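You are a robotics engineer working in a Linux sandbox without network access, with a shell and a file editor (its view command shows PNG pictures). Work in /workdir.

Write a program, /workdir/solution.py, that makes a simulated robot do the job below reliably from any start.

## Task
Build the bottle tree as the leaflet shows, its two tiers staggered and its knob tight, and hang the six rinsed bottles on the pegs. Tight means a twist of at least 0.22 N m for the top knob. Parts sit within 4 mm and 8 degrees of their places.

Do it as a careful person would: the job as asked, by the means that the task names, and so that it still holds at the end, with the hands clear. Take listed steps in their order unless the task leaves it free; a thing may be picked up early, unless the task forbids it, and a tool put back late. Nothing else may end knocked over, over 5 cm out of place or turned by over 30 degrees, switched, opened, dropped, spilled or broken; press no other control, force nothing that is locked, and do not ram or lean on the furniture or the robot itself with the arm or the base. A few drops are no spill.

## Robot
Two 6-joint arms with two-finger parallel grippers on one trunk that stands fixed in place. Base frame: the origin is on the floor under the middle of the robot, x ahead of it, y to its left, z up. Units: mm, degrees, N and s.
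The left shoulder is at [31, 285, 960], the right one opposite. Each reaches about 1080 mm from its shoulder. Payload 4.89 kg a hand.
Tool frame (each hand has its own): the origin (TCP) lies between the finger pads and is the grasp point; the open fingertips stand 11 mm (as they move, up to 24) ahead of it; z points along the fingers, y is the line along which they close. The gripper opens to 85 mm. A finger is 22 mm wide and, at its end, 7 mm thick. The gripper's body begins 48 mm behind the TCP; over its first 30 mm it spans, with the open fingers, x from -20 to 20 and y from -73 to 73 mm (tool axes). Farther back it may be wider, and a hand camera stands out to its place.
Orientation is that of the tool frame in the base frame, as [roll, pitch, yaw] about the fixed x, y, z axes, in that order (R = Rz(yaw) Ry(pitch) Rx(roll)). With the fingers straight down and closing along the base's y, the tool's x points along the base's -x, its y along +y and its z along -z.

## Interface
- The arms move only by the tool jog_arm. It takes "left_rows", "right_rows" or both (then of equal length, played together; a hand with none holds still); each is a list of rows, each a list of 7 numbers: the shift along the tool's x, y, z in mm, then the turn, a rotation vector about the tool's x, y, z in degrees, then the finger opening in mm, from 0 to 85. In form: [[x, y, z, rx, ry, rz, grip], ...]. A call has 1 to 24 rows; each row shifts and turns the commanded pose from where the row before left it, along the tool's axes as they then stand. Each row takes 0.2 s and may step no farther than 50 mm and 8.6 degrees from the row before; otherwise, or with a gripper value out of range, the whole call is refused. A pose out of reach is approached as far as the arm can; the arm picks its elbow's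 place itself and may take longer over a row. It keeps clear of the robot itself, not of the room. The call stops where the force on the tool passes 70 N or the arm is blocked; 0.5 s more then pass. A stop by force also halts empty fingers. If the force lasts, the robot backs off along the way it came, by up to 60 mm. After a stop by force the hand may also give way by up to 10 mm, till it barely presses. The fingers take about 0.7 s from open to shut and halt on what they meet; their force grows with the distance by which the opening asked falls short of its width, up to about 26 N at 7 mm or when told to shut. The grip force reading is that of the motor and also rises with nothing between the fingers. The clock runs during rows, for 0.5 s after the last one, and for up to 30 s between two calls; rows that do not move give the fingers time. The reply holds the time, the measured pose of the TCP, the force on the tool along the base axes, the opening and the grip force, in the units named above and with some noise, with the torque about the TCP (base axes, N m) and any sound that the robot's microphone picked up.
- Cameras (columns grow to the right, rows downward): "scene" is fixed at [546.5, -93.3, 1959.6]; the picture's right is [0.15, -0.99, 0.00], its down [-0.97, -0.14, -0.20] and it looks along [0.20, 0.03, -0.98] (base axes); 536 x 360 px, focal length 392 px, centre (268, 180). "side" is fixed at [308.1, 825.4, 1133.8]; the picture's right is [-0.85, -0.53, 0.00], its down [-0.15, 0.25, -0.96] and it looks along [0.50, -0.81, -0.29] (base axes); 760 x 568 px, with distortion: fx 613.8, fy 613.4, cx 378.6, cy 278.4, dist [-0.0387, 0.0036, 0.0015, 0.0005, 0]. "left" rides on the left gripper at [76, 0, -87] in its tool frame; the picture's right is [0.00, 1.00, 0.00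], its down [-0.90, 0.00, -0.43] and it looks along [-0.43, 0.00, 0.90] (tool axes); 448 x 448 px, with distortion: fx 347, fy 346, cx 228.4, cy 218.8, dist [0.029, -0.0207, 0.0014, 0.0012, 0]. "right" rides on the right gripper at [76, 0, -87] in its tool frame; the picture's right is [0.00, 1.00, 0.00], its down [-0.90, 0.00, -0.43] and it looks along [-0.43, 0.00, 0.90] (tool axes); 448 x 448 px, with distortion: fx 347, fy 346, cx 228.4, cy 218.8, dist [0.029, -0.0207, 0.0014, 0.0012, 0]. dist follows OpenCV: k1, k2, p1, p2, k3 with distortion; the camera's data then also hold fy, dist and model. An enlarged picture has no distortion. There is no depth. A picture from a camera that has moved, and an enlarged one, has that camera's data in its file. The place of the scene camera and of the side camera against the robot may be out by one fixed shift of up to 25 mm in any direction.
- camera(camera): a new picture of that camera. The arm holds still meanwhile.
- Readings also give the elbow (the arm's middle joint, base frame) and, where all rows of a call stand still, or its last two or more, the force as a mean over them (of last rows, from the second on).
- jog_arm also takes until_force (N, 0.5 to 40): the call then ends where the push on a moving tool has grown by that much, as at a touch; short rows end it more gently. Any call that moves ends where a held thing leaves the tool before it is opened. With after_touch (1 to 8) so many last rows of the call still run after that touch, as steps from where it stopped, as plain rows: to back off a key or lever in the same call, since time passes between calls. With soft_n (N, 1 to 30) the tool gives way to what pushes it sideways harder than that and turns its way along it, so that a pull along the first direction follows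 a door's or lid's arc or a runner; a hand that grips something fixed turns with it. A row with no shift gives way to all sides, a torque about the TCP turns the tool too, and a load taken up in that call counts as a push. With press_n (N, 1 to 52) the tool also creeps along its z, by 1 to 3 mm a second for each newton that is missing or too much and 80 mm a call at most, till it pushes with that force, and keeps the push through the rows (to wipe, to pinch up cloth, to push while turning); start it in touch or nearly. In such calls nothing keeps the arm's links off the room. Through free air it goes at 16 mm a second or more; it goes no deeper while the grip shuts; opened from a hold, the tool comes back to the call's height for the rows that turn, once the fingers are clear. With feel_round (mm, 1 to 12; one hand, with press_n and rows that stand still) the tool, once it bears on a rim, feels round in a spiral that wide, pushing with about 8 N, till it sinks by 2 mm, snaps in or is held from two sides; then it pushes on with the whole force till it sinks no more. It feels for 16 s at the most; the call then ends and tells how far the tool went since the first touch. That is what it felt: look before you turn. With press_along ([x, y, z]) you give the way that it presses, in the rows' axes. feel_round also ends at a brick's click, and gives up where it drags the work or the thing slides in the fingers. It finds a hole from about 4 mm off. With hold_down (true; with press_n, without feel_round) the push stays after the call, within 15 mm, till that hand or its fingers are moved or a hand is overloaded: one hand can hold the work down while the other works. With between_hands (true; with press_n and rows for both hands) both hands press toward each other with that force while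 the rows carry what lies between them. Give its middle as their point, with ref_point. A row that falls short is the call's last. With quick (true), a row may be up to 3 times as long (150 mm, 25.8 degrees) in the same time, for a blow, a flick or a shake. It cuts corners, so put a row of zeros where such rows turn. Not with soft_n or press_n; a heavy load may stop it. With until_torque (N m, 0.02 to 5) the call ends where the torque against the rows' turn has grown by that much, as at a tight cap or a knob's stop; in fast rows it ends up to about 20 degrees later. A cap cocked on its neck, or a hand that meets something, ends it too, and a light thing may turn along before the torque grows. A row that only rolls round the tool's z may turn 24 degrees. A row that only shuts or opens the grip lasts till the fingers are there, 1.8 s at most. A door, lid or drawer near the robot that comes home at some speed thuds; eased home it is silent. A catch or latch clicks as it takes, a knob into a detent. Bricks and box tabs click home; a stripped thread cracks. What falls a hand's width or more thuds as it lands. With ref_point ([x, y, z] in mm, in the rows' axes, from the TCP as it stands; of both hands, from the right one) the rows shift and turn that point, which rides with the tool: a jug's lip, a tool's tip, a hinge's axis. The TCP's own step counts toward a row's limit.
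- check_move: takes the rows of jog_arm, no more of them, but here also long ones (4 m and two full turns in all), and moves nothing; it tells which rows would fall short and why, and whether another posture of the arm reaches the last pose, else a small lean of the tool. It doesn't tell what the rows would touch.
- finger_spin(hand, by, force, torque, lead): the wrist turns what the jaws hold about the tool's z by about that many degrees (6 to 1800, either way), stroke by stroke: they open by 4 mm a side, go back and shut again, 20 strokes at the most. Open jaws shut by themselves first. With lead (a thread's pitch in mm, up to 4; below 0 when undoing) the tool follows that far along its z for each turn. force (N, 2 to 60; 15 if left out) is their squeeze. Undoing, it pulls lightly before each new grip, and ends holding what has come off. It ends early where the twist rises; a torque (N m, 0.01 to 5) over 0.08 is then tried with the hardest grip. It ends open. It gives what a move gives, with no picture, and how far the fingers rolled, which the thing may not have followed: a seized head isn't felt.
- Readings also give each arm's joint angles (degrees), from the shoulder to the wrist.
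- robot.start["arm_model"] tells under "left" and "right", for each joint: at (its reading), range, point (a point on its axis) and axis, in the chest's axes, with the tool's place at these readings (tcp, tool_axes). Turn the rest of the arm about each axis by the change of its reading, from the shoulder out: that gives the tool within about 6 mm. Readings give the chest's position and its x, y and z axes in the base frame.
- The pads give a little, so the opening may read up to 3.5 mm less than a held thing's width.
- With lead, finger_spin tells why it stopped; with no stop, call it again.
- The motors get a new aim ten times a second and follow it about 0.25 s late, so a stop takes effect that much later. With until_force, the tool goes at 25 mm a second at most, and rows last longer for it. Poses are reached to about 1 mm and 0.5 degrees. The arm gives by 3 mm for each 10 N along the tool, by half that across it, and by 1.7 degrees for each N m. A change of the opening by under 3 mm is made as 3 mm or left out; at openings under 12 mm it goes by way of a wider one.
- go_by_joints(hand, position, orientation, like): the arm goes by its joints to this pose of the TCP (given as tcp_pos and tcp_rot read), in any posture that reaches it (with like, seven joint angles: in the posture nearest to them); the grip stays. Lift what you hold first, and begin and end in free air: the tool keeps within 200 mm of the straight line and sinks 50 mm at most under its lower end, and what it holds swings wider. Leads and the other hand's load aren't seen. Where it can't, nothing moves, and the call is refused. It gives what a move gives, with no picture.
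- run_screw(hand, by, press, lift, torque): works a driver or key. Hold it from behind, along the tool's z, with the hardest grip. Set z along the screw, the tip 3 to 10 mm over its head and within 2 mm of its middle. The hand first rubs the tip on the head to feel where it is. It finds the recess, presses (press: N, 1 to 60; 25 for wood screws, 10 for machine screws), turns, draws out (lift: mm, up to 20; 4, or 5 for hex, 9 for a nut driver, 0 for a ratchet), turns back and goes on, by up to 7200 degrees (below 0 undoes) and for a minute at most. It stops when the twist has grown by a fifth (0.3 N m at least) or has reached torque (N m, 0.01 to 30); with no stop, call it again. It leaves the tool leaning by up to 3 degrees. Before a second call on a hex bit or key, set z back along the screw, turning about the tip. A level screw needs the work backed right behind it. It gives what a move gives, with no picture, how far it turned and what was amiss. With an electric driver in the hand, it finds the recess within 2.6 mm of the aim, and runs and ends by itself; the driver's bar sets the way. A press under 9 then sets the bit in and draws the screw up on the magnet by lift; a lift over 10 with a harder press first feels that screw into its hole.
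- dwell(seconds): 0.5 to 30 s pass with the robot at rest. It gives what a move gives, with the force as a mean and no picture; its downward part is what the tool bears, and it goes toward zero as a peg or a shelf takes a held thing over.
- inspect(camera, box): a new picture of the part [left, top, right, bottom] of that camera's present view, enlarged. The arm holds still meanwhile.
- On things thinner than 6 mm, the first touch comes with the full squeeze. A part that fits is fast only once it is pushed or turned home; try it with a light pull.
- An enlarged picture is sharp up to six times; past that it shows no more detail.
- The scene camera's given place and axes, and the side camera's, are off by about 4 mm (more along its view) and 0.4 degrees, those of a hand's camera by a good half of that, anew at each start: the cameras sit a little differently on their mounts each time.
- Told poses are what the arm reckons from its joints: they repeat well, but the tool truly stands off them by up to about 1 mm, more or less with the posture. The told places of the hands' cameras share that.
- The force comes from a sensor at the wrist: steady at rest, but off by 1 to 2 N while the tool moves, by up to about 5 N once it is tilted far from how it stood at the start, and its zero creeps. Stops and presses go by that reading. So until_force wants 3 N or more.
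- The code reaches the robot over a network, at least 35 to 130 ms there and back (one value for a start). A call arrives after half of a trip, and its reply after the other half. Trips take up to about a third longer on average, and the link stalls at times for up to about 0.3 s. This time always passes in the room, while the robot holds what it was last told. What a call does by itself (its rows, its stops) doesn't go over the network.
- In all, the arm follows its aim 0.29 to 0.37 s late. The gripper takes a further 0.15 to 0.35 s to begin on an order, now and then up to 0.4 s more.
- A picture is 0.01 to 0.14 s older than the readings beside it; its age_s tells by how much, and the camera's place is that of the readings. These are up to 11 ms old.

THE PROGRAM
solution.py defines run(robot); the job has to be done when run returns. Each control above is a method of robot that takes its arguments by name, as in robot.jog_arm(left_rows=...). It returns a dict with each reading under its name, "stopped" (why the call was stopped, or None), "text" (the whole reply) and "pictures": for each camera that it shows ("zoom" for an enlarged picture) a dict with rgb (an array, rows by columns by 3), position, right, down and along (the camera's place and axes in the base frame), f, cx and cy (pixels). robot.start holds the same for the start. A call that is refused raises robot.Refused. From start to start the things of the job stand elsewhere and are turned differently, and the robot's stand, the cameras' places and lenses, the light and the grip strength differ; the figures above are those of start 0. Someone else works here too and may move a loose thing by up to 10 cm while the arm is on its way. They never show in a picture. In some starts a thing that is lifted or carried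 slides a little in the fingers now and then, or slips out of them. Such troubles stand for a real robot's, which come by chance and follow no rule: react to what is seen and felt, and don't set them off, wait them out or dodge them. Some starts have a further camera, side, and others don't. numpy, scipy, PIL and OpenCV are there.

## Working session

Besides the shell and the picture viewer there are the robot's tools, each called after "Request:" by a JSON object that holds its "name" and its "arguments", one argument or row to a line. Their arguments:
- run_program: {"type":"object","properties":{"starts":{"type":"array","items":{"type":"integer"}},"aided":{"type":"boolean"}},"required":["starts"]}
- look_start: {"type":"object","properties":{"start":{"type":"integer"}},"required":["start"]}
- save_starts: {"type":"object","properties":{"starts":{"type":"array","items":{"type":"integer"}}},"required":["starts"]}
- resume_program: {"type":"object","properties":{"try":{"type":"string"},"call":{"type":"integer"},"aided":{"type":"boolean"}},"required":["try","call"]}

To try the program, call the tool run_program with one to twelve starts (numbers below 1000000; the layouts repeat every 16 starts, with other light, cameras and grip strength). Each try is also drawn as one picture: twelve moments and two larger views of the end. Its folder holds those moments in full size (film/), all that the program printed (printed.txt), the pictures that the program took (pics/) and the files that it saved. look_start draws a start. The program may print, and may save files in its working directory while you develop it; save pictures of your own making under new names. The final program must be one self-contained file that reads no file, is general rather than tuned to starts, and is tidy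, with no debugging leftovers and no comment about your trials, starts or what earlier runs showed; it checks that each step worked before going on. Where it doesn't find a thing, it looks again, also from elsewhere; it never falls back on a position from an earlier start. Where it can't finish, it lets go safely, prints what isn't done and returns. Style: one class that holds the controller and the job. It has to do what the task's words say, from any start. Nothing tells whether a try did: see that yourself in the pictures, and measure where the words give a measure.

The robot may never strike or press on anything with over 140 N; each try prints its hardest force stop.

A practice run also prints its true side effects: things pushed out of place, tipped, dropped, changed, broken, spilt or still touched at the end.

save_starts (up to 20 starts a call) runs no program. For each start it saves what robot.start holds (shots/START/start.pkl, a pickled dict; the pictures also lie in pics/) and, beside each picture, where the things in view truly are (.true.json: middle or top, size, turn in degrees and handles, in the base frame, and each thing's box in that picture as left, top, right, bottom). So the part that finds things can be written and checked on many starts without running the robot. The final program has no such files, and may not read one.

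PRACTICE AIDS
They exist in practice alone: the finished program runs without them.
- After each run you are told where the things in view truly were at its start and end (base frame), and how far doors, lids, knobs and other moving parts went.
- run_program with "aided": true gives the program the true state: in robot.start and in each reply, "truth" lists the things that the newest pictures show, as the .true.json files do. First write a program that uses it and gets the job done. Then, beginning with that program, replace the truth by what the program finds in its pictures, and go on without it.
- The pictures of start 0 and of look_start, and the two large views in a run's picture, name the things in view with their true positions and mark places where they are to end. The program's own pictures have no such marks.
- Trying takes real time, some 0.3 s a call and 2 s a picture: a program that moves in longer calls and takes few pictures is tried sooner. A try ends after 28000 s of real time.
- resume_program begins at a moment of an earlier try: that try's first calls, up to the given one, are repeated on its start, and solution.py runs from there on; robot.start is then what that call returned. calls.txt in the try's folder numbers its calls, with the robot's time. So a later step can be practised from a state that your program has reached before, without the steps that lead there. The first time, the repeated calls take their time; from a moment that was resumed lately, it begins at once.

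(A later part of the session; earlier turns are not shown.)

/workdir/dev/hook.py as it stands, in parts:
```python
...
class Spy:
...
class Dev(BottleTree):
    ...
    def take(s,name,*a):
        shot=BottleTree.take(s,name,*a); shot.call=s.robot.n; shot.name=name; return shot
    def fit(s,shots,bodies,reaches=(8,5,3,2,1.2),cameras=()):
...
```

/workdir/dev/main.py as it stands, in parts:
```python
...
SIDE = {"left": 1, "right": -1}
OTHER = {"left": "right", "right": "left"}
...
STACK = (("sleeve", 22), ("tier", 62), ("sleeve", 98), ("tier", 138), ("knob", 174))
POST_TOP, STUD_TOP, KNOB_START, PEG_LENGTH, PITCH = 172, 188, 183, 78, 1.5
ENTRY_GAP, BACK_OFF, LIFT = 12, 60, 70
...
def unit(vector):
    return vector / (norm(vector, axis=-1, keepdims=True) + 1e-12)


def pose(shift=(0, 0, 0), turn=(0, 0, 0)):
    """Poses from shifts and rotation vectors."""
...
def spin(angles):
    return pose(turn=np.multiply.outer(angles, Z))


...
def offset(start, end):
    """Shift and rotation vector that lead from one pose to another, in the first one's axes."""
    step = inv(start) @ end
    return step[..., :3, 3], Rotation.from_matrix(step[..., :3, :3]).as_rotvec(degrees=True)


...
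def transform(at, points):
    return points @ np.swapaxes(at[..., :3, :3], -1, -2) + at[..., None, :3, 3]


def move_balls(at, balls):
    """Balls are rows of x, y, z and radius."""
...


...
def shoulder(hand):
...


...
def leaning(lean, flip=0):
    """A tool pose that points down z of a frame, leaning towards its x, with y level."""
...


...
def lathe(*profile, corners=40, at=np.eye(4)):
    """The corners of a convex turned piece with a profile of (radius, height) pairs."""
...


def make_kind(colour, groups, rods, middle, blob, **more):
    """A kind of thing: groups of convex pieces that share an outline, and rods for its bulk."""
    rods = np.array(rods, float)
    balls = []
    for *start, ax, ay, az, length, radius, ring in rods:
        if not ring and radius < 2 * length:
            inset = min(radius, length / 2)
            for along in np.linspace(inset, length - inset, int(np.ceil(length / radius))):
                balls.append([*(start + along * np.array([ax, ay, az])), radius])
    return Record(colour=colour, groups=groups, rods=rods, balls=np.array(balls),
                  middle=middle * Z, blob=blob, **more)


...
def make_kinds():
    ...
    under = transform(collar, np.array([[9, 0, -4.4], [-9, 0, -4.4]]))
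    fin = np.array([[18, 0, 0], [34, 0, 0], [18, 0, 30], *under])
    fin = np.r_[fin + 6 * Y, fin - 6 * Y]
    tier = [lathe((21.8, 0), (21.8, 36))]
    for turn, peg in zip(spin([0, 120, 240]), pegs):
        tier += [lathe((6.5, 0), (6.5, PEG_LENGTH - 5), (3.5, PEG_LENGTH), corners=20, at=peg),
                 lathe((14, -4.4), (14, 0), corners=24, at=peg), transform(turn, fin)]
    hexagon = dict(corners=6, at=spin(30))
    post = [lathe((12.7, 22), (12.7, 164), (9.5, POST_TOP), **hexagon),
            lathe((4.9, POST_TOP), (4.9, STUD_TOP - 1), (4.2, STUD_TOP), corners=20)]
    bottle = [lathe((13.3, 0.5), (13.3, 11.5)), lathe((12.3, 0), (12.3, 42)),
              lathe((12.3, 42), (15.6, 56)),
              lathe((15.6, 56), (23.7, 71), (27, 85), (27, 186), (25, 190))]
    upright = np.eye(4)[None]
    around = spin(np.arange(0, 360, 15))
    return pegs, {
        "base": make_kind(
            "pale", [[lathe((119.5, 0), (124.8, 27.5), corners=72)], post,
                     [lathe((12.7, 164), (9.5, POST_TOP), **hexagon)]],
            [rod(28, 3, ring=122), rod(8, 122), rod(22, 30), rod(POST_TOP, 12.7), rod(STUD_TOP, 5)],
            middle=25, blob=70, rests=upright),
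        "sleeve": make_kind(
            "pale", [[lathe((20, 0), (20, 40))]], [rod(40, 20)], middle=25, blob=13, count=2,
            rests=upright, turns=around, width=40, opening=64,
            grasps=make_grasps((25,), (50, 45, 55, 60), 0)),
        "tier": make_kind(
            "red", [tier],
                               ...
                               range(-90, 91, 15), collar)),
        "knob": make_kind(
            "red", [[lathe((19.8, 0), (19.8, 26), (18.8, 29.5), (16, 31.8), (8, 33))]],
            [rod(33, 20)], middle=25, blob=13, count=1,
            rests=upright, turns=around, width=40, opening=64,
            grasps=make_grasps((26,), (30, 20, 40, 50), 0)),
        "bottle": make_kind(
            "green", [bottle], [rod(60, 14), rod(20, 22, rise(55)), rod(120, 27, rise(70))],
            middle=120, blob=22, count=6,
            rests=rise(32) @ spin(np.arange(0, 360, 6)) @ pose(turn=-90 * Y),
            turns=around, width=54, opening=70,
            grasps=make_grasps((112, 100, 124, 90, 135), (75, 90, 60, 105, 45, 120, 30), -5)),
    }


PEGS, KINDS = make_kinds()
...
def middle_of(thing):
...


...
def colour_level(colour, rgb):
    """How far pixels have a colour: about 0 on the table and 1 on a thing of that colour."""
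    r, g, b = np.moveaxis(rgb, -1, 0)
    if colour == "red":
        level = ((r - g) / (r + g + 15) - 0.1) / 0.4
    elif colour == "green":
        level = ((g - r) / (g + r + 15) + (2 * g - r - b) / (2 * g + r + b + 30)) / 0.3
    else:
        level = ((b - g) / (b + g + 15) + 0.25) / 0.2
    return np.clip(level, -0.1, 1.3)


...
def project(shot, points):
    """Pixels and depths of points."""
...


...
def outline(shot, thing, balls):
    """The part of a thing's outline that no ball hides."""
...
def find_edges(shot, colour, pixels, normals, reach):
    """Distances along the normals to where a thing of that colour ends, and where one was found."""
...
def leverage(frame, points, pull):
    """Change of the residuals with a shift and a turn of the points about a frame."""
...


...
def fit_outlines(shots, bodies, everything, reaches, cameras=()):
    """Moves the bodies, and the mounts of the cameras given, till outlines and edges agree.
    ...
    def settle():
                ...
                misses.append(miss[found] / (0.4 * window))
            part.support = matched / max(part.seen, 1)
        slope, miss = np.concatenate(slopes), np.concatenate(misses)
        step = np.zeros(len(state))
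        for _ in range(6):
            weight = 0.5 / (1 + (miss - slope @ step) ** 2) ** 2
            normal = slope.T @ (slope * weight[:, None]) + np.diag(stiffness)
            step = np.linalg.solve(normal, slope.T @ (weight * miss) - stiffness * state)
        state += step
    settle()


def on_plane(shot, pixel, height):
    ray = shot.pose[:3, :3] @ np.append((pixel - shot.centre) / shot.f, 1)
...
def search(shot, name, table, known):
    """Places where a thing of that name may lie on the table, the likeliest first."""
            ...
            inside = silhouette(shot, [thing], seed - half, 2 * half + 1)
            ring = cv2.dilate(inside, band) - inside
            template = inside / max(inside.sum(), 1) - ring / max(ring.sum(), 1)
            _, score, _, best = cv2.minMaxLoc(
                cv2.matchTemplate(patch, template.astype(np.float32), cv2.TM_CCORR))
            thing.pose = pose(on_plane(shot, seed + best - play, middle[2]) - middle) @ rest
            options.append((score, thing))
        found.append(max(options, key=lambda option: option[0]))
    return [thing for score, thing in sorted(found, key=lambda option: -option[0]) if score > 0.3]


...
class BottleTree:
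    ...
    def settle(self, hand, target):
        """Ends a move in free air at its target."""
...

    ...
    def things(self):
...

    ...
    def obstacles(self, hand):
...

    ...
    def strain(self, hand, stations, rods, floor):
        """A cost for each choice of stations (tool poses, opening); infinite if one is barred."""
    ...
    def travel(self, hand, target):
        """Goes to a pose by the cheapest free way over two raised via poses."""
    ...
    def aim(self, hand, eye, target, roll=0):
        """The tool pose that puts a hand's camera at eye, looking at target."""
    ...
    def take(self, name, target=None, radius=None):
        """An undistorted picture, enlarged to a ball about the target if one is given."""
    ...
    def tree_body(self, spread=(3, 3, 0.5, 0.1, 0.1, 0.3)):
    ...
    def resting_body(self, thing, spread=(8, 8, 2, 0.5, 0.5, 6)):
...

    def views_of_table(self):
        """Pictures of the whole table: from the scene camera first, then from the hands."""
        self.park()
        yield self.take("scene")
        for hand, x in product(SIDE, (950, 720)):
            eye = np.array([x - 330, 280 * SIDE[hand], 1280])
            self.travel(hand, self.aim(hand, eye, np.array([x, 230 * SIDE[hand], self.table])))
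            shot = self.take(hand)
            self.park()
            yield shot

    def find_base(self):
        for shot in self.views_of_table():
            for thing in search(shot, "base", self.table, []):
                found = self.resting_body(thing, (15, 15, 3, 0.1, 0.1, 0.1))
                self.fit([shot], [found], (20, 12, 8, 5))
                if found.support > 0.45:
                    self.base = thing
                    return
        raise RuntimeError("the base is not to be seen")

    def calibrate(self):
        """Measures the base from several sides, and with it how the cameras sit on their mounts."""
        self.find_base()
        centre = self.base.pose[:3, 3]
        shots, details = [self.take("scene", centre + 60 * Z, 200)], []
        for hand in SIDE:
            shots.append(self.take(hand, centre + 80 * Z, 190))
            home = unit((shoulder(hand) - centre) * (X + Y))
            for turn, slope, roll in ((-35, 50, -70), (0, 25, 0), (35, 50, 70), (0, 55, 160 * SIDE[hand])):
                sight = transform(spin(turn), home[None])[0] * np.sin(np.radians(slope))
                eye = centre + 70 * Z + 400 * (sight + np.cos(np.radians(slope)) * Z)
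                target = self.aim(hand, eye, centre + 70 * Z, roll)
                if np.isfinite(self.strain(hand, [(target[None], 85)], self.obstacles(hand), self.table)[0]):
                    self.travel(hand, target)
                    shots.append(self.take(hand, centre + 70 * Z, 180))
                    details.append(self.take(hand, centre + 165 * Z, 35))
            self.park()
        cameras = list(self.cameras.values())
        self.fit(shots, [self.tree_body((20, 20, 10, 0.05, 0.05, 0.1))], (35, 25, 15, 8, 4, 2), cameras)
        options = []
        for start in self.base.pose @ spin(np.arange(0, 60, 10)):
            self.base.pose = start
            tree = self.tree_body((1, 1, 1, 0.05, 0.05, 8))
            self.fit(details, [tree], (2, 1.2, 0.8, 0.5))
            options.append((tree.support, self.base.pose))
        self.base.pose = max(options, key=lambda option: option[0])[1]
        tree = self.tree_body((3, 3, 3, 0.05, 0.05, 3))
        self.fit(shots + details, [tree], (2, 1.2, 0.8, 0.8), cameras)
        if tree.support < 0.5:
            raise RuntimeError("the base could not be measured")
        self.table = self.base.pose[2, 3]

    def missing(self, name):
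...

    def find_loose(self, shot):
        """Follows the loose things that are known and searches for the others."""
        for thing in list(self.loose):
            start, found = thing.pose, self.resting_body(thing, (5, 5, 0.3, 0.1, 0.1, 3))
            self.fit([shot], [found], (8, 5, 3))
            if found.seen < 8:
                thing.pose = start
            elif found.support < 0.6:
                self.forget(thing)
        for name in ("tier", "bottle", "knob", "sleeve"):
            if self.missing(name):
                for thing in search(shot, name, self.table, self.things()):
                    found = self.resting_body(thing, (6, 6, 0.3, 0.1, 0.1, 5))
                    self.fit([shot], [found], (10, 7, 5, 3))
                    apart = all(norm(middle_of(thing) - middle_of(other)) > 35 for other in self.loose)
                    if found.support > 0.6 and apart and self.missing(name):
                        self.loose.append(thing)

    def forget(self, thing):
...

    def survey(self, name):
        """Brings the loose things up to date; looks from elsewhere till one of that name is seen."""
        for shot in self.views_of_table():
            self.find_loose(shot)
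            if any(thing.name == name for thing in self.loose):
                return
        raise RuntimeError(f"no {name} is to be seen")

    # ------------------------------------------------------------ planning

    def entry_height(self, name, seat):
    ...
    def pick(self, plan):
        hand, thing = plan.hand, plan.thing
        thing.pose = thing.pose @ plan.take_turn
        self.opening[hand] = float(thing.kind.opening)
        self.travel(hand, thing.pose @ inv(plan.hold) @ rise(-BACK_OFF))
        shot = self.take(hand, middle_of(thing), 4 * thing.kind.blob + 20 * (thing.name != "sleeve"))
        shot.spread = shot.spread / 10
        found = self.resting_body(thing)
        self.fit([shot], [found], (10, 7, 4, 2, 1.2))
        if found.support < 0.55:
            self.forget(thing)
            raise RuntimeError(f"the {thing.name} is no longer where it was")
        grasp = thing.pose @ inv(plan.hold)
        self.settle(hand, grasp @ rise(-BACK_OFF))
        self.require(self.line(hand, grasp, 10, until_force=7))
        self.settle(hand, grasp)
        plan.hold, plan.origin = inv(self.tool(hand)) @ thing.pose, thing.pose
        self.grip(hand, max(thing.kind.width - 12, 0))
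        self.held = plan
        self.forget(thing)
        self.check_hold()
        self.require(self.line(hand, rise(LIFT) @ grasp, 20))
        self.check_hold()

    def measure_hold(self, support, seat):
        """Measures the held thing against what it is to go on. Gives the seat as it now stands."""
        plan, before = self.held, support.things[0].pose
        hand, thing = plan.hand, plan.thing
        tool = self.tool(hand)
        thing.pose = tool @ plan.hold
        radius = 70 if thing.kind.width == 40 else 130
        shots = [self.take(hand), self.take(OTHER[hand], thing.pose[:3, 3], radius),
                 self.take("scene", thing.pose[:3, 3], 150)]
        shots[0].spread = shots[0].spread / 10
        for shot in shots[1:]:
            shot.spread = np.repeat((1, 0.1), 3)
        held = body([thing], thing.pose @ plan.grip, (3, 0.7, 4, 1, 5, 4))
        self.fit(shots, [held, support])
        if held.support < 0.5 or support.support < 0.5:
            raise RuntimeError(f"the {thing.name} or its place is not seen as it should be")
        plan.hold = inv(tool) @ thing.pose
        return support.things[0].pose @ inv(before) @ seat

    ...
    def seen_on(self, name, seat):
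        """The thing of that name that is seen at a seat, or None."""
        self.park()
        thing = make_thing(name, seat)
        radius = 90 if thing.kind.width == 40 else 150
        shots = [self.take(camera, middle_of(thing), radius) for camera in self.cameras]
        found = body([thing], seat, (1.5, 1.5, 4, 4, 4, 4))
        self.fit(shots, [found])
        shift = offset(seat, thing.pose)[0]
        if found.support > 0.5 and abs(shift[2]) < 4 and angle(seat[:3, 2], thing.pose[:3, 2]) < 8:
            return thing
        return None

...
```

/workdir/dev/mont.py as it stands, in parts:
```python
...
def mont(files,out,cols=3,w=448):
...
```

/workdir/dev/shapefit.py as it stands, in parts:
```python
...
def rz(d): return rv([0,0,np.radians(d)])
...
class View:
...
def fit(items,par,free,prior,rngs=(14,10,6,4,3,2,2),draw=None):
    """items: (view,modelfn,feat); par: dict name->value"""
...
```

View /tmp/a.png

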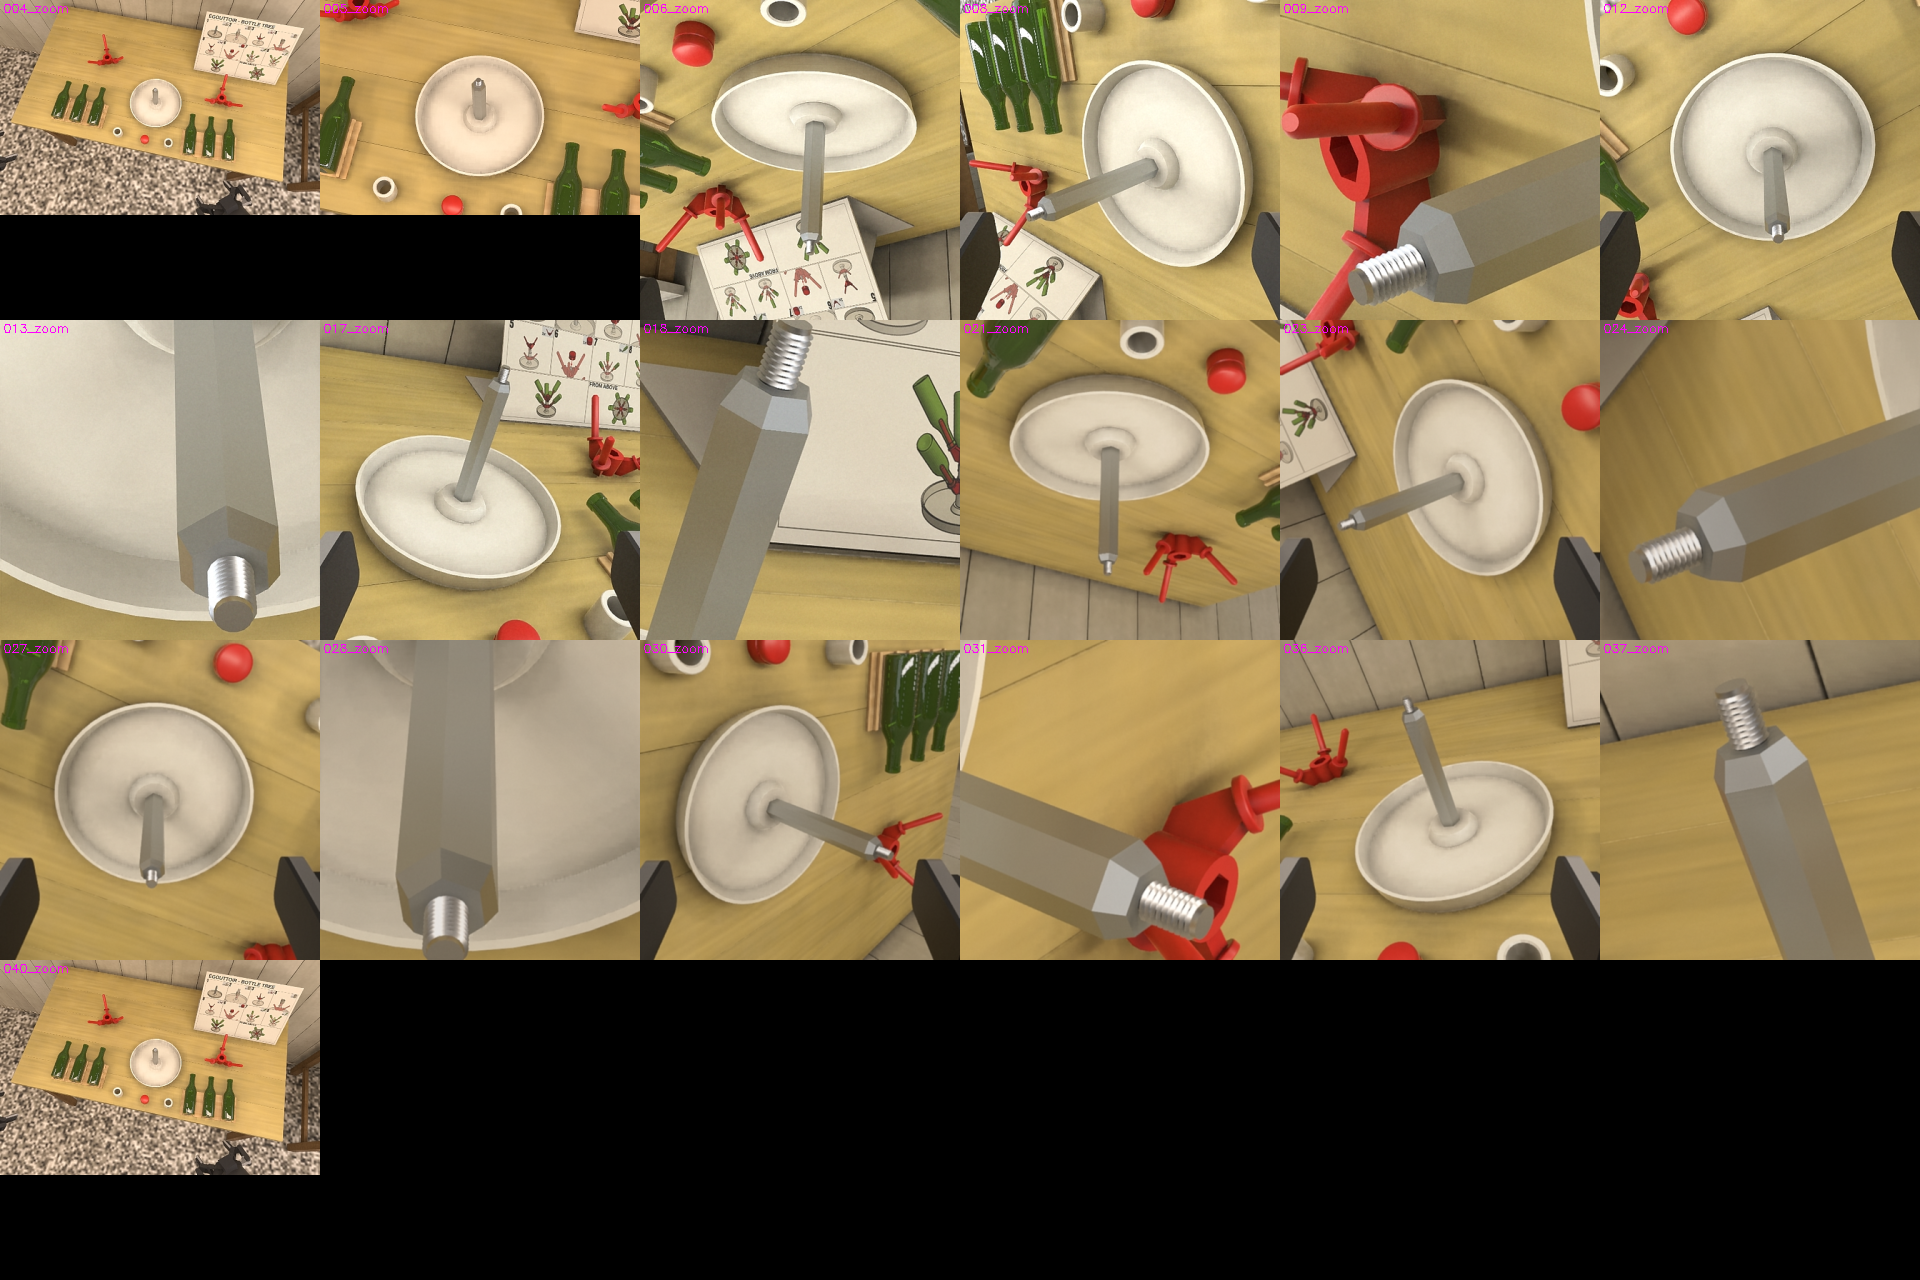

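```bash
cd /workdir; head -12 runs/010_start25/calls.txt; cat > dev/replay.py <<'EOF'
import pickle,glob,sys,json,copy
sys.path.insert(0,'/workdir/dev')
import main; from main import *
import mont
exec(open('/workdir/dev/hook.py').read().split('class Spy')[0])
def load(run):
    d=glob.glob(f'/workdir/runs/{run}')[0]; out=[]
    pics=sorted(glob.glob(d+'/pics/*_zoom.json'),key=lambda f:int(f.split('/')[-1].split('_')[0])); J=[json.load(open(f)) for f in pics]
    with open(d+'/fits.pkl','rb') as f:
        while True:
            try: F=pickle.load(f)
            except EOFError: break
            for t in F['ev']+[t for b in F['bodies'] for t in b.things]: t.kind=KINDS[t.name]
            for sh in F['shots']:
                c=[(int(p.split('/')[-1].split('_')[0]),p) for p,j in zip(pics,J) if abs(j['f']-sh.f)<.11 and norm(j['position']-sh.told[:3,3])<.12 and norm(j['along']-sh.told[:3,2])<3e-4 and abs(j['cx']-.5-sh.centre[0])<.11]
                k=getattr(sh,'pic',None)
                sh.file=pics[k][:-4]+'png' if k is not None else min(c,key=lambda c:abs(c[0]-sh.call))[1][:-4]+'png'
            out.append(F)
    return out
def ready(F):
    F=copy.copy(F); F.update(pickle.loads(pickle.dumps({k:F[k] for k in('shots','bodies','ev','cameras')})))
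    for sh in F['shots']: sh.rgb=cv2.imread(sh.file)[:,:,::-1].astype(np.float32)
    return F
def refit(F,reaches=None):
    fit_outlines(F['shots'],F['bodies'],F['ev'],reaches or F['reaches'],F['cameras']); return F
def overlay(F,k=2):
    ims=[]
    for sh in F['shots']:
        im=cv2.resize(sh.rgb[:,:,::-1].astype(np.uint8),None,fx=k,fy=k)
        for b in F['bodies']:
            for th in b.things:
                balls=np.concatenate([sh.arms]+[move_balls(o.pose,o.kind.balls) for o in F['ev'] if o is not th])
                P,N=outline(sh,th,balls)
                if not len(P): continue
                px,dp=project(sh,P); sc=sh.f/np.median(dp); m,ok=find_edges(sh,th.kind.colour,px,N,np.clip(1.2*sc,2.5,45))
                for p,a,o in zip(px,m,ok): cv2.circle(im,tuple(int(round(v*k+(k-1)/2)) for v in p),2,(255,255,0) if o and abs(a)<max(1.2,.6*sc) else (255,0,255),-1)
        ims.append(im)
    return ims
if __name__=='__main__':
    L=load(sys.argv[1]); ims=[]
    for n in sys.argv[2:]:
        F=refit(ready(L[int(n)-1])); print(n,F['who'],[(b.things[0].name,b.seen,round(b.support,2)) for b in F['bodies']]); ims+=overlay(F)
    mont.mont(ims,'/tmp/a.png',min(len(ims),3 if len(ims)<10 else 5),560 if len(ims)<10 else 380)
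EOF
cat > dev/cov.py <<'EOF'
from main import *
P=np.r_[lathe((125,28),corners=16),[[0,0,z] for z in(40,100,170,188)]*3]
def cov(views):
    n=3+6+6*len(views); H=np.diag(np.r_[[20,20,20],[2.5]*3,[.3]*3,([.5]*3+[.06]*3)*len(views)]**-2.0)
    for i,(turn,slope,roll,dist,h) in enumerate(views):
        s=spin(turn)[:3,0]*np.sin(np.radians(slope))+np.cos(np.radians(slope))*Z; eye=h*Z+dist*s
        C=pose(eye)@spin(turn+180)@leaning(slope,90+roll); L=(P-eye)@C[:3,:3]; ok=(abs(L[:,:2]/L[:,2:])<.62).all(1)&(L[:,2]>0)
        for nn in np.eye(2):
            pull=np.c_[np.tile(nn,(len(P),1)),-(L[:,:2]/L[:,2:])@nn]@C[:3,:3].T
            J=np.zeros((len(P),n)); J[:,:3]=pull; J[:,3:9]=J[:,9+6*i:15+6*i]=-leverage(C,P,pull); J=J[ok]/.6; H+=J.T@J
    return np.sqrt(np.diag(np.linalg.inv(H)))[:9].round(2)
park=(0,64,0,700,80)
print(cov([park,(-35,50,-70,400,70),(0,25,0,400,70),(35,50,70,400,70),(0,55,160,400,70)]))
print(cov([park,(-35,60,-80,380,70),(0,25,0,380,70),(35,60,80,380,70),(0,88,0,220,150),(0,60,160,380,70)]))
print(cov([park,(-45,80,-80,260,130),(0,20,0,330,70),(45,80,80,260,130),(0,88,0,220,150)]))
print(cov([park,(-45,80,-80,260,130),(0,20,0,330,70),(45,80,80,260,130)]))
print(cov([park,(-60,80,-80,260,130),(0,15,0,330,70),(60,80,80,260,130)]))
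print(cov([park,(-60,80,0,260,130),(0,15,0,330,70),(60,80,0,260,130),(0,70,160,300,100)]))
print(cov([park,(-60,80,-70,260,130),(0,15,0,330,70),(60,80,70,260,130),(0,80,0,200,130)]))
EOF
cd dev; python3 cov.py; python3 replay.py 010_start18 9; cat mont.py
```

```text
1 2.5 s jog_arm
2 5.2 s jog_arm
3 5.2 s inspect
4 5.4 s inspect
5 5.5 s inspect
6 8.9 s jog_arm
7 9.0 s inspect
8 9.0 s inspect
9 11.2 s jog_arm
10 11.3 s inspect
11 11.4 s inspect
12 12.8 s jog_arm
[0.82 0.33 0.67 0.43 0.53 0.97 0.05 0.05 0.04]
[0.58 0.29 0.38 0.38 0.39 0.62 0.05 0.05 0.04]
[0.7  0.38 0.35 0.43 0.57 0.57 0.05 0.05 0.04]
[1.22 0.4  0.38 0.45 1.01 0.85 0.06 0.06 0.05]
[1.19 0.4  0.38 0.45 1.13 0.65 0.06 0.06 0.05]
[0.37 0.3  0.36 0.37 0.4  0.41 0.05 0.05 0.04]
[0.7  0.41 0.41 0.44 0.69 0.49 0.05 0.05 0.04]
9 calibrate [('base', 3877, np.float64(0.87))]
import sys,cv2,numpy as np
def mont(files,out,cols=3,w=448):
    ims=[]
    for f in files:
        im=cv2.imread(f) if isinstance(f,str) else f
        k=w/max(im.shape[:2]); im=cv2.resize(im,None,fx=k,fy=k,interpolation=cv2.INTER_AREA)
        c=np.zeros((w,w,3),np.uint8); c[:im.shape[0],:im.shape[1]]=im[:w,:w]
        if isinstance(f,str): cv2.putText(c,f.split('/')[-1][:-4],(3,12),0,.4,(255,0,255),1)
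        ims.append(c)
    while len(ims)%cols: ims.append(np.zeros((w,w,3),np.uint8))
    cv2.imwrite(out,np.vstack([np.hstack(ims[i:i+cols]) for i in range(0,len(ims),cols)]))
if __name__=='__main__': mont(sys.argv[4:],sys.argv[1],int(sys.argv[2]),int(sys.argv[3]))
```

View /tmp/a.png

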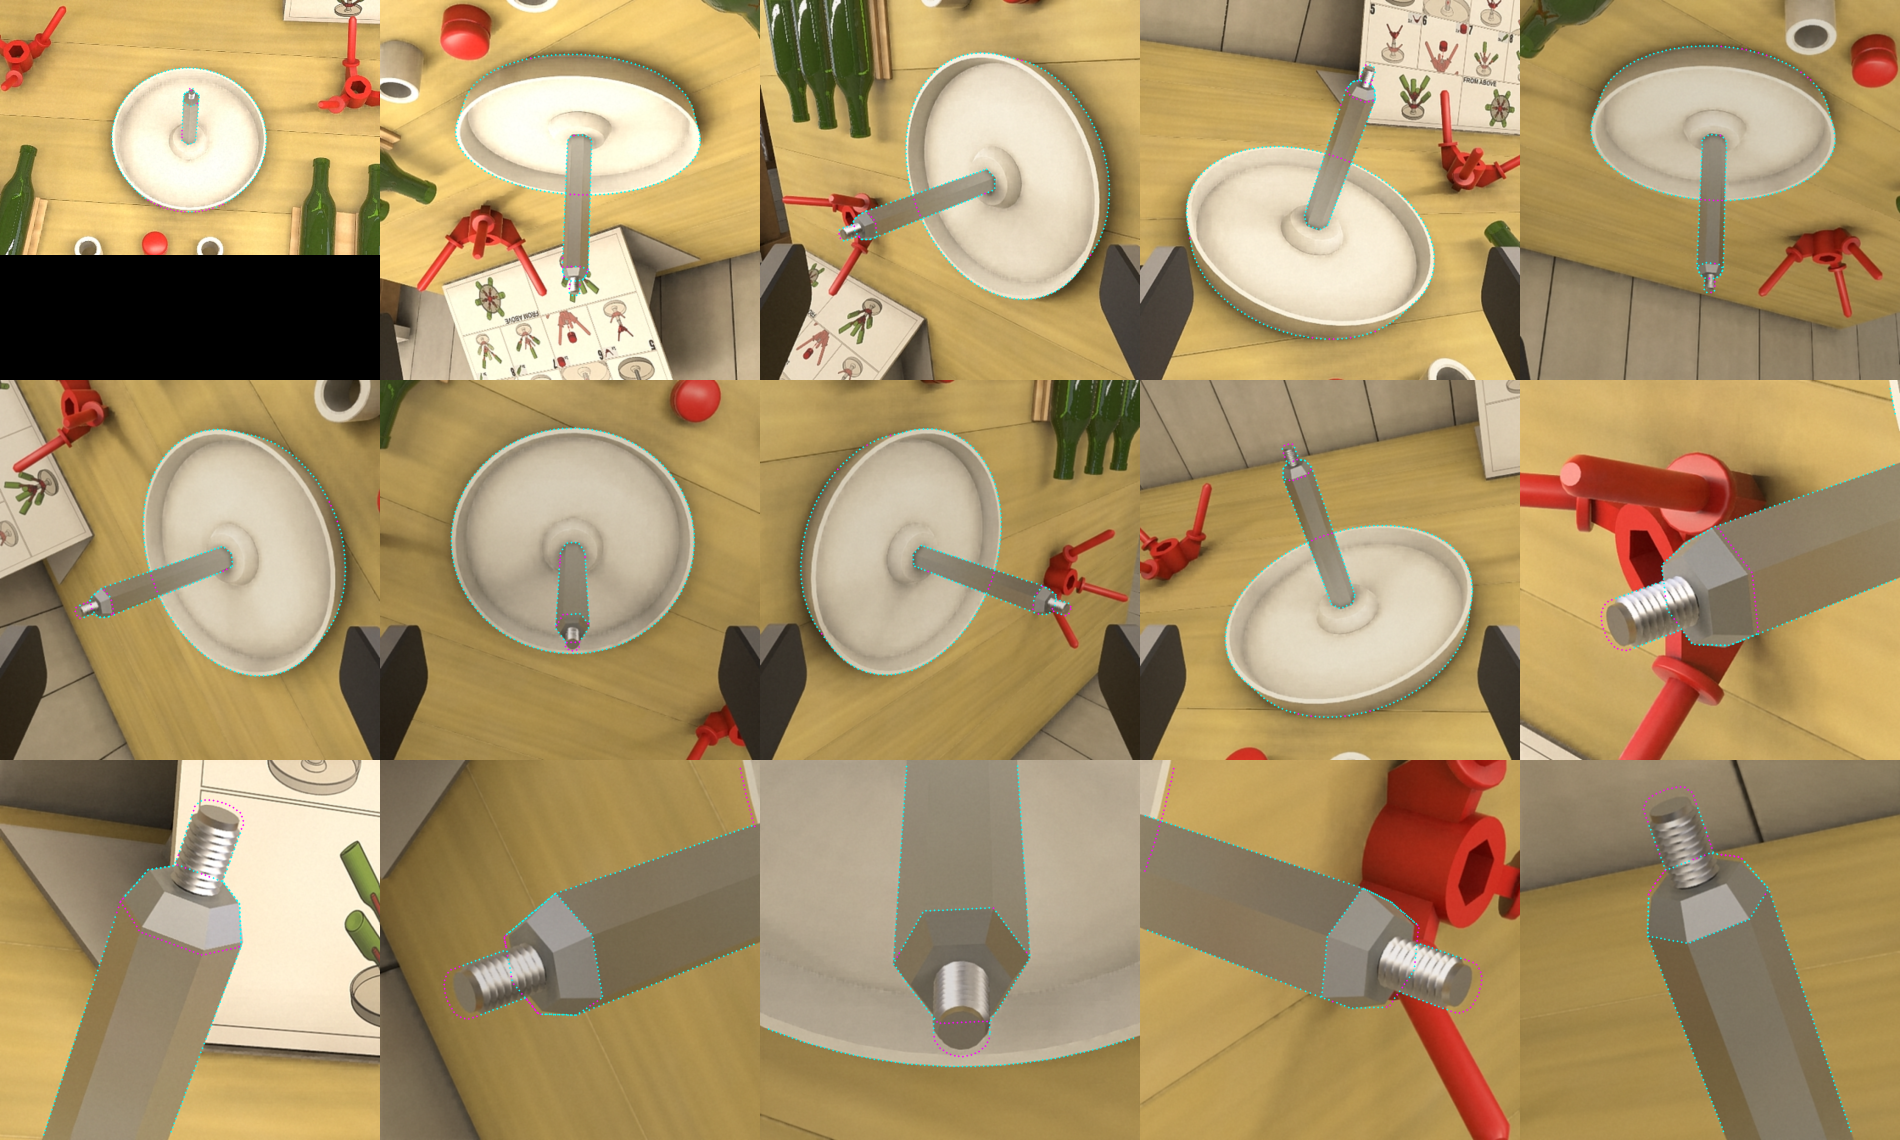

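```bash
cd /workdir/dev; cat > f5.py <<'EOF'
import replay, shapefit as sf, numpy as np, cv2, sys
from shapefit import lathe,rz
for run in sys.argv[1:]:
    F=replay.refit(replay.ready(replay.load(run)[8])); B=F['bodies'][0].things[0].pose
    par=dict(Px=B[0,3],Py=B[1,3],Pyaw=np.degrees(np.arctan2(B[1,0],B[0,0]))+30,pr=12.7,pz=166,pt=9.5,pz2=174,sr=4.9,sz=188,sc=4.2,dr=125,dz=29,db=119.5,d0=1.5,di=121.5,pb=22); prior={}
    at=lambda X,p:[x@rz(p['Pyaw']).T+[p['Px'],p['Py'],740] for x in X]
    post=lambda p:at([lathe([(p['pr'],p['pb']),(p['pr'],p['pz']),(p['pt'],p['pz2'])],6),lathe([(p['sr'],p['pz2']),(p['sr'],p['sz']-1),(p['sc'],p['sz'])],24)],p)
    hex1=lambda p:(at([lathe([(p['pr'],p['pz']),(p['pt'],p['pz2'])],6)],p),[1])
    dish=lambda p:(at([lathe([(p['db'],p['d0']),(p['dr'],p['dz'])],96),lathe([(p['dr'],p['dz'])],96),lathe([(p['di'],p['dz'])],96)],p),[1,1,1])
    items=[]
    for sh in F['shots']:
        if sh.name=='scene': continue
        v=sf.View(dict(rgb=sh.rgb,right=sh.told[:3,0],down=sh.told[:3,1],along=sh.told[:3,2],position=sh.told[:3,3],f=sh.f,cx=sh.centre[0]+.5,cy=sh.centre[1]+.5),sh.name)
        e=np.ravel(replay.offset(np.eye(4),sh.camera.error)); v.id='v%d'%abs(sh.told[:3,3].sum())
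        for i in range(6): par[f'{sh.name}{i}']=e[i]; prior[f'{sh.name}{i}']=(0,2.5 if i<3 else .3)
        for j in range(3): par[f'{v.id}_{j}']=0; prior[f'{v.id}_{j}']=(0,.5)
        items+=[(v,post,None),(v,hex1,None)] if sh.f>1000 else [(v,post,None),(v,dish,None)]
    sf.fit(items,par,list(par),prior,rngs=(8,5,3,3,2))
EOF
python3 f5.py 010_start18 010_start28 > /tmp/o1 & python3 f5.py 010_start25 010_start29 >/tmp/o2; wait; cat /tmp/o1 /tmp/o2 | sed 's/([0-9.]*)//g'
```

```text
n 7303 mad 0.1
Px=865.80 Py=-69.98 Pyaw=56.70 pr=12.72 pz=167.33 pt=9.26 pz2=174.36 sr=4.94 sz=188.82 sc=4.32 dr=125.02 dz=28.81 db=119.97 d0=2.71 di=125.02 pb=22.70 left0=-1.93 left1=2.33 left2=-1.91 left3=-0.02 left4=-0.10 left5=-0.03 right0=-0.48 right1=3.22 right2=0.12 right3=-0.10 right4=-0.17 right5=-0.02
n 7181 mad 0.11
Px=879.79 Py=54.06 Pyaw=51.13 pr=12.71 pz=168.19 pt=9.53 pz2=174.70 sr=4.93 sz=187.60 sc=2.69 dr=124.88 dz=29.87 db=119.71 d0=3.40 di=124.88 pb=23.77 left0=1.69 left1=-1.57 left2=-0.58 left3=0.27 left4=0.18 left5=-0.14 right0=1.18 right1=0.05 right2=-0.51 right3=0.12 right4=-0.10 right5=-0.00
n 7992 mad 0.11
Px=847.82 Py=-66.78 Pyaw=31.16 pr=12.70 pz=166.51 pt=10.13 pz2=173.97 sr=4.92 sz=187.06 sc=4.93 dr=124.78 dz=29.99 db=119.59 d0=3.68 di=124.79 pb=23.90 left0=-0.98 left1=1.88 left2=2.93 left3=0.06 left4=-0.13 left5=0.02 right0=1.76 right1=-2.16 right2=-6.69 right3=0.03 right4=0.00 right5=0.19
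n 8389 mad 0.09
Px=818.40 Py=44.98 Pyaw=64.56 pr=12.70 pz=167.28 pt=9.25 pz2=174.27 sr=4.87 sz=189.20 sc=4.11 dr=124.87 dz=28.99 db=119.69 d0=2.56 di=124.87 pb=22.88 left0=-0.83 left1=1.59 left2=-0.72 left3=-0.36 left4=-0.22 left5=-0.20 right0=1.05 right1=1.51 right2=0.18 right3=-0.04 right4=-0.00 right5=-0.07
```

```bash
cd /workdir; cat > dev/ed.py <<'EOF'
"usage: from ed import *; rep(old,new); fn(name,newsrc); save()"
import re
P='/workdir/dev/main.py'; S=[open(P).read()]
def rep(a,b):
    assert S[0].count(a)==1,(S[0].count(a),a); S[0]=S[0].replace(a,b)
def fn(name,new):
    m=re.search(r'^( *)def '+name+r'\(',S[0],re.M) if not name.startswith('.') else re.search(r'^(    )def '+name[1:]+r'\(',S[0],re.M)
    ind=len(m.group(1)); lines=S[0][m.start():].split('\n'); n=1
    while n<len(lines) and (not lines[n].strip() or len(lines[n])-len(lines[n].lstrip())>ind): n+=1
    while not lines[n-1].strip(): n-=1
    new=new.strip('\n')
    if not new: 
        while not lines[n].strip(): n+=1
    S[0]=S[0][:m.start()]+'\n'.join(([new] if new else [])+lines[n:])
def save(): open(P,'w').write(S[0]); compile(S[0],P,'exec')
EOF
cd dev; python3 - <<'EOF'
from ed import *
rep("POST_TOP, STUD_TOP, KNOB_START, PEG_LENGTH, PITCH = 172,","POST_TOP, STUD_TOP, KNOB_START, PEG_LENGTH, PITCH = 173.3,")
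rep("""    post = [lathe((12.7, 22), (12.7, 164), (9.5, POST_TOP), **hexagon),""","""    chamfer = (12.7, POST_TOP - 7), (9.25, POST_TOP)
    post = [lathe((12.7, 22), *chamfer, **hexagon),""")
rep("""[[lathe((119.5, 0), (124.8, 27.5), corners=72)], post,
                     [lathe((12.7, 164), (9.5, POST_TOP), **hexagon)]],""","""[[lathe((119.8, 2), (125, 28), corners=72)], post, [lathe(*chamfer, **hexagon)]],""")
rep("""        level = ((b - g) / (b + g + 15) + 0.25) / 0.2
""","""        level = ((b - g) / (b + g + 15) + 0.25 - np.maximum((r - g) / (r + g + 15) - 0.2, 0)) / 0.2
""")
rep("""key=lambda option: -option[0]) if score > 0.3]""","""key=lambda option: -option[0])[:10] if score > 0.15]""")
fn('views_of_table','''
    def lookouts(self):
        """Cameras that overlook the table: the scene camera first, then the hands, moved over it."""
        self.park()
        yield "scene"
        for hand, x in product(SIDE, (950, 720)):
            eye = np.array([x - 330, 280 * SIDE[hand], 1280])
            self.travel(hand, self.aim(hand, eye, np.array([x, 200 * SIDE[hand], self.table])))
            yield hand
            self.park()
''')
fn('find_base','''
    def find_base(self):
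        for camera in self.lookouts():
            shot = self.take(camera)
            for thing in search(shot, "base", self.table, []):
                found = self.resting_body(thing, (15, 15, 3, 0.1, 0.1, 0.1))
                self.fit([shot], [found], (20, 12, 8, 5))
                if found.support > 0.6:
                    self.base = thing
                    self.park()
                    return
        raise RuntimeError("the base is not to be seen")

    def views_of_base(self, hand):
        """Takes a hand's camera round the base. Gives whole views and close ones of the post's top."""
        centre, rods = self.base.pose[:3, 3], self.obstacles(hand)
        home = unit((shoulder(hand) - centre) * (X + Y))
        whole, close = [self.take(hand, centre + 80 * Z, 190)], []
        for turn, slope, roll, distance, height in (
                (-60, 78, 0, 270, 130), (0, 20, 0, 350, 70), (60, 78, 0, 270, 130), (0, 58, -150, 330, 100)):
            for share in (1, 0.8, 0.6):
                sight = transform(spin(share * turn * SIDE[hand]), home[None])[0]
                eye = height * Z + distance * (np.sin(np.radians(slope)) * sight + np.cos(np.radians(slope)) * Z)
                target = self.aim(hand, centre + eye, centre + height * Z, share * roll * SIDE[hand])
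                if self.strain(hand, [(target[None], 85)], rods, self.table + 105)[0] < 30:
                    self.travel(hand, target)
                    whole.append(self.take(hand))
                    close.append(self.take(hand, centre + 165 * Z, 35))
                    break
        self.park()
        return whole, close
''')
fn('calibrate','''
    def calibrate(self):
        """Measures the base from several sides, and with it how the cameras sit on their mounts."""
        self.find_base()
        shots, details = [self.take("scene", middle_of(self.base), 200)], []
        for hand in SIDE:
            whole, close = self.views_of_base(hand)
            shots += whole
            details += close
        cameras = list(self.cameras.values())
        self.fit(shots, [self.tree_body((20, 20, 5, 0.05, 0.05, 0.1))], (35, 25, 15, 8, 4, 2), cameras)
        options = []
        for start in self.base.pose @ spin(np.arange(0, 60, 15)):
            self.base.pose = start
            tree = self.tree_body((1, 1, 1, 0.05, 0.05, 8))
            self.fit(details, [tree], (2, 1.2, 0.8, 0.5))
            options.append((tree.support, self.base.pose))
        self.base.pose = max(options, key=lambda option: option[0])[1]
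        tree = self.tree_body((3, 3, 3, 0.05, 0.05, 3))
        self.fit(shots + details, [tree], (2, 1.2, 0.8, 0.8), cameras)
        if tree.support < 0.5:
            raise RuntimeError("the base could not be measured")
        self.table = self.base.pose[2, 3]
''')
fn('find_loose','''
    def confirm(self, camera, thing):
        """Whether an enlarged picture shows a loose thing about where it is thought to be."""
        found = self.resting_body(thing, (6, 6, 0.3, 0.1, 0.1, 5))
        self.fit([self.take(camera, middle_of(thing), thing.kind.size + 20)], [found], (10, 7, 4, 2))
        return found.support > 0.65 and found.seen > 15

    def find_loose(self, camera):
        """Follows the loose things that are known and searches for the others."""
        shot = self.take(camera)
        for thing in list(self.loose):
            start, found = thing.pose, self.resting_body(thing, (3, 3, 0.3, 0.1, 0.1, 2))
            self.fit([shot], [found], (6, 4))
            thing.pose = start
            still = found.support > 0.75 and norm(found.shift) < 4
            if found.seen > 5 and not still and not self.confirm(camera, thing):
                self.forget(thing)
        for name in ("tier", "bottle", "knob", "sleeve"):
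            for thing in search(shot, name, self.table, self.things()) if self.missing(name) else []:
                apart = all(norm(middle_of(thing) - middle_of(other)) > 35 for other in self.loose)
                if apart and self.missing(name) and self.confirm(camera, thing):
                    self.loose.append(thing)
''')
fn('survey','''
    def survey(self, name):
        """Brings the loose things up to date; looks from elsewhere till one of that name is seen."""
        for camera in self.lookouts():
            self.find_loose(camera)
            if any(thing.name == name for thing in self.loose):
                self.park()
                return
        raise RuntimeError(f"no {name} is to be seen")
''')
rep("""        state += step
    settle()
""","""        state += step
    settle()
    for part in bodies:
        part.shift = state[slots[id(part)]][:3]
""")
rep("""    return Record(colour=colour, groups=groups, rods=rods, balls=np.array(balls),
                  middle=middle * Z, blob=blob, **more)""","""    size = norm(np.concatenate(groups[0]) - middle * Z, axis=1).max()
    return Record(colour=colour, groups=groups, rods=rods, balls=np.array(balls),
                  middle=middle * Z, size=size, blob=blob, **more)""")
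rep("""4 * thing.kind.blob + 20 * (thing.name != "sleeve"))""","""thing.kind.size + 25)""")
rep("""        radius = 70 if thing.kind.width == 40 else 130
        shots = [self.take(hand), self.take(OTHER[hand], thing.pose[:3, 3], radius),""","""        shots = [self.take(hand), self.take(OTHER[hand], thing.pose[:3, 3], thing.kind.size + 45),""")
rep("""        radius = 90 if thing.kind.width == 40 else 150
        shots = [self.take(camera, middle_of(thing), radius) for camera in self.cameras]""","""        shots = [self.take(camera, middle_of(thing), thing.kind.size + 30) for camera in self.cameras]""")
rep("""middle=120, blob=22""","""middle=112, blob=22""")
save()
s=open('hook.py').read()
s=s.replace("shot.call=s.robot.n;","shot.call=s.robot.n; shot.pic=len(s.robot.truths)-1;")
open('hook.py','w').write(s)
EOF
cat > h_full.py <<'EOF'
def run(robot):
    t=time.time(); Dev(Spy(robot)).run(); print('real',round(time.time()-t),'cpu',round(time.process_time()))
EOF
cat > mk.sh <<'EOF'
#!/bin/sh
cd /workdir; cat dev/main.py dev/hook.py dev/${1:-h_full.py} > solution.py; python3 -c "import solution"; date
EOF
chmod +x mk.sh; ./mk.sh
```

```text
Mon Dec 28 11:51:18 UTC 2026
```

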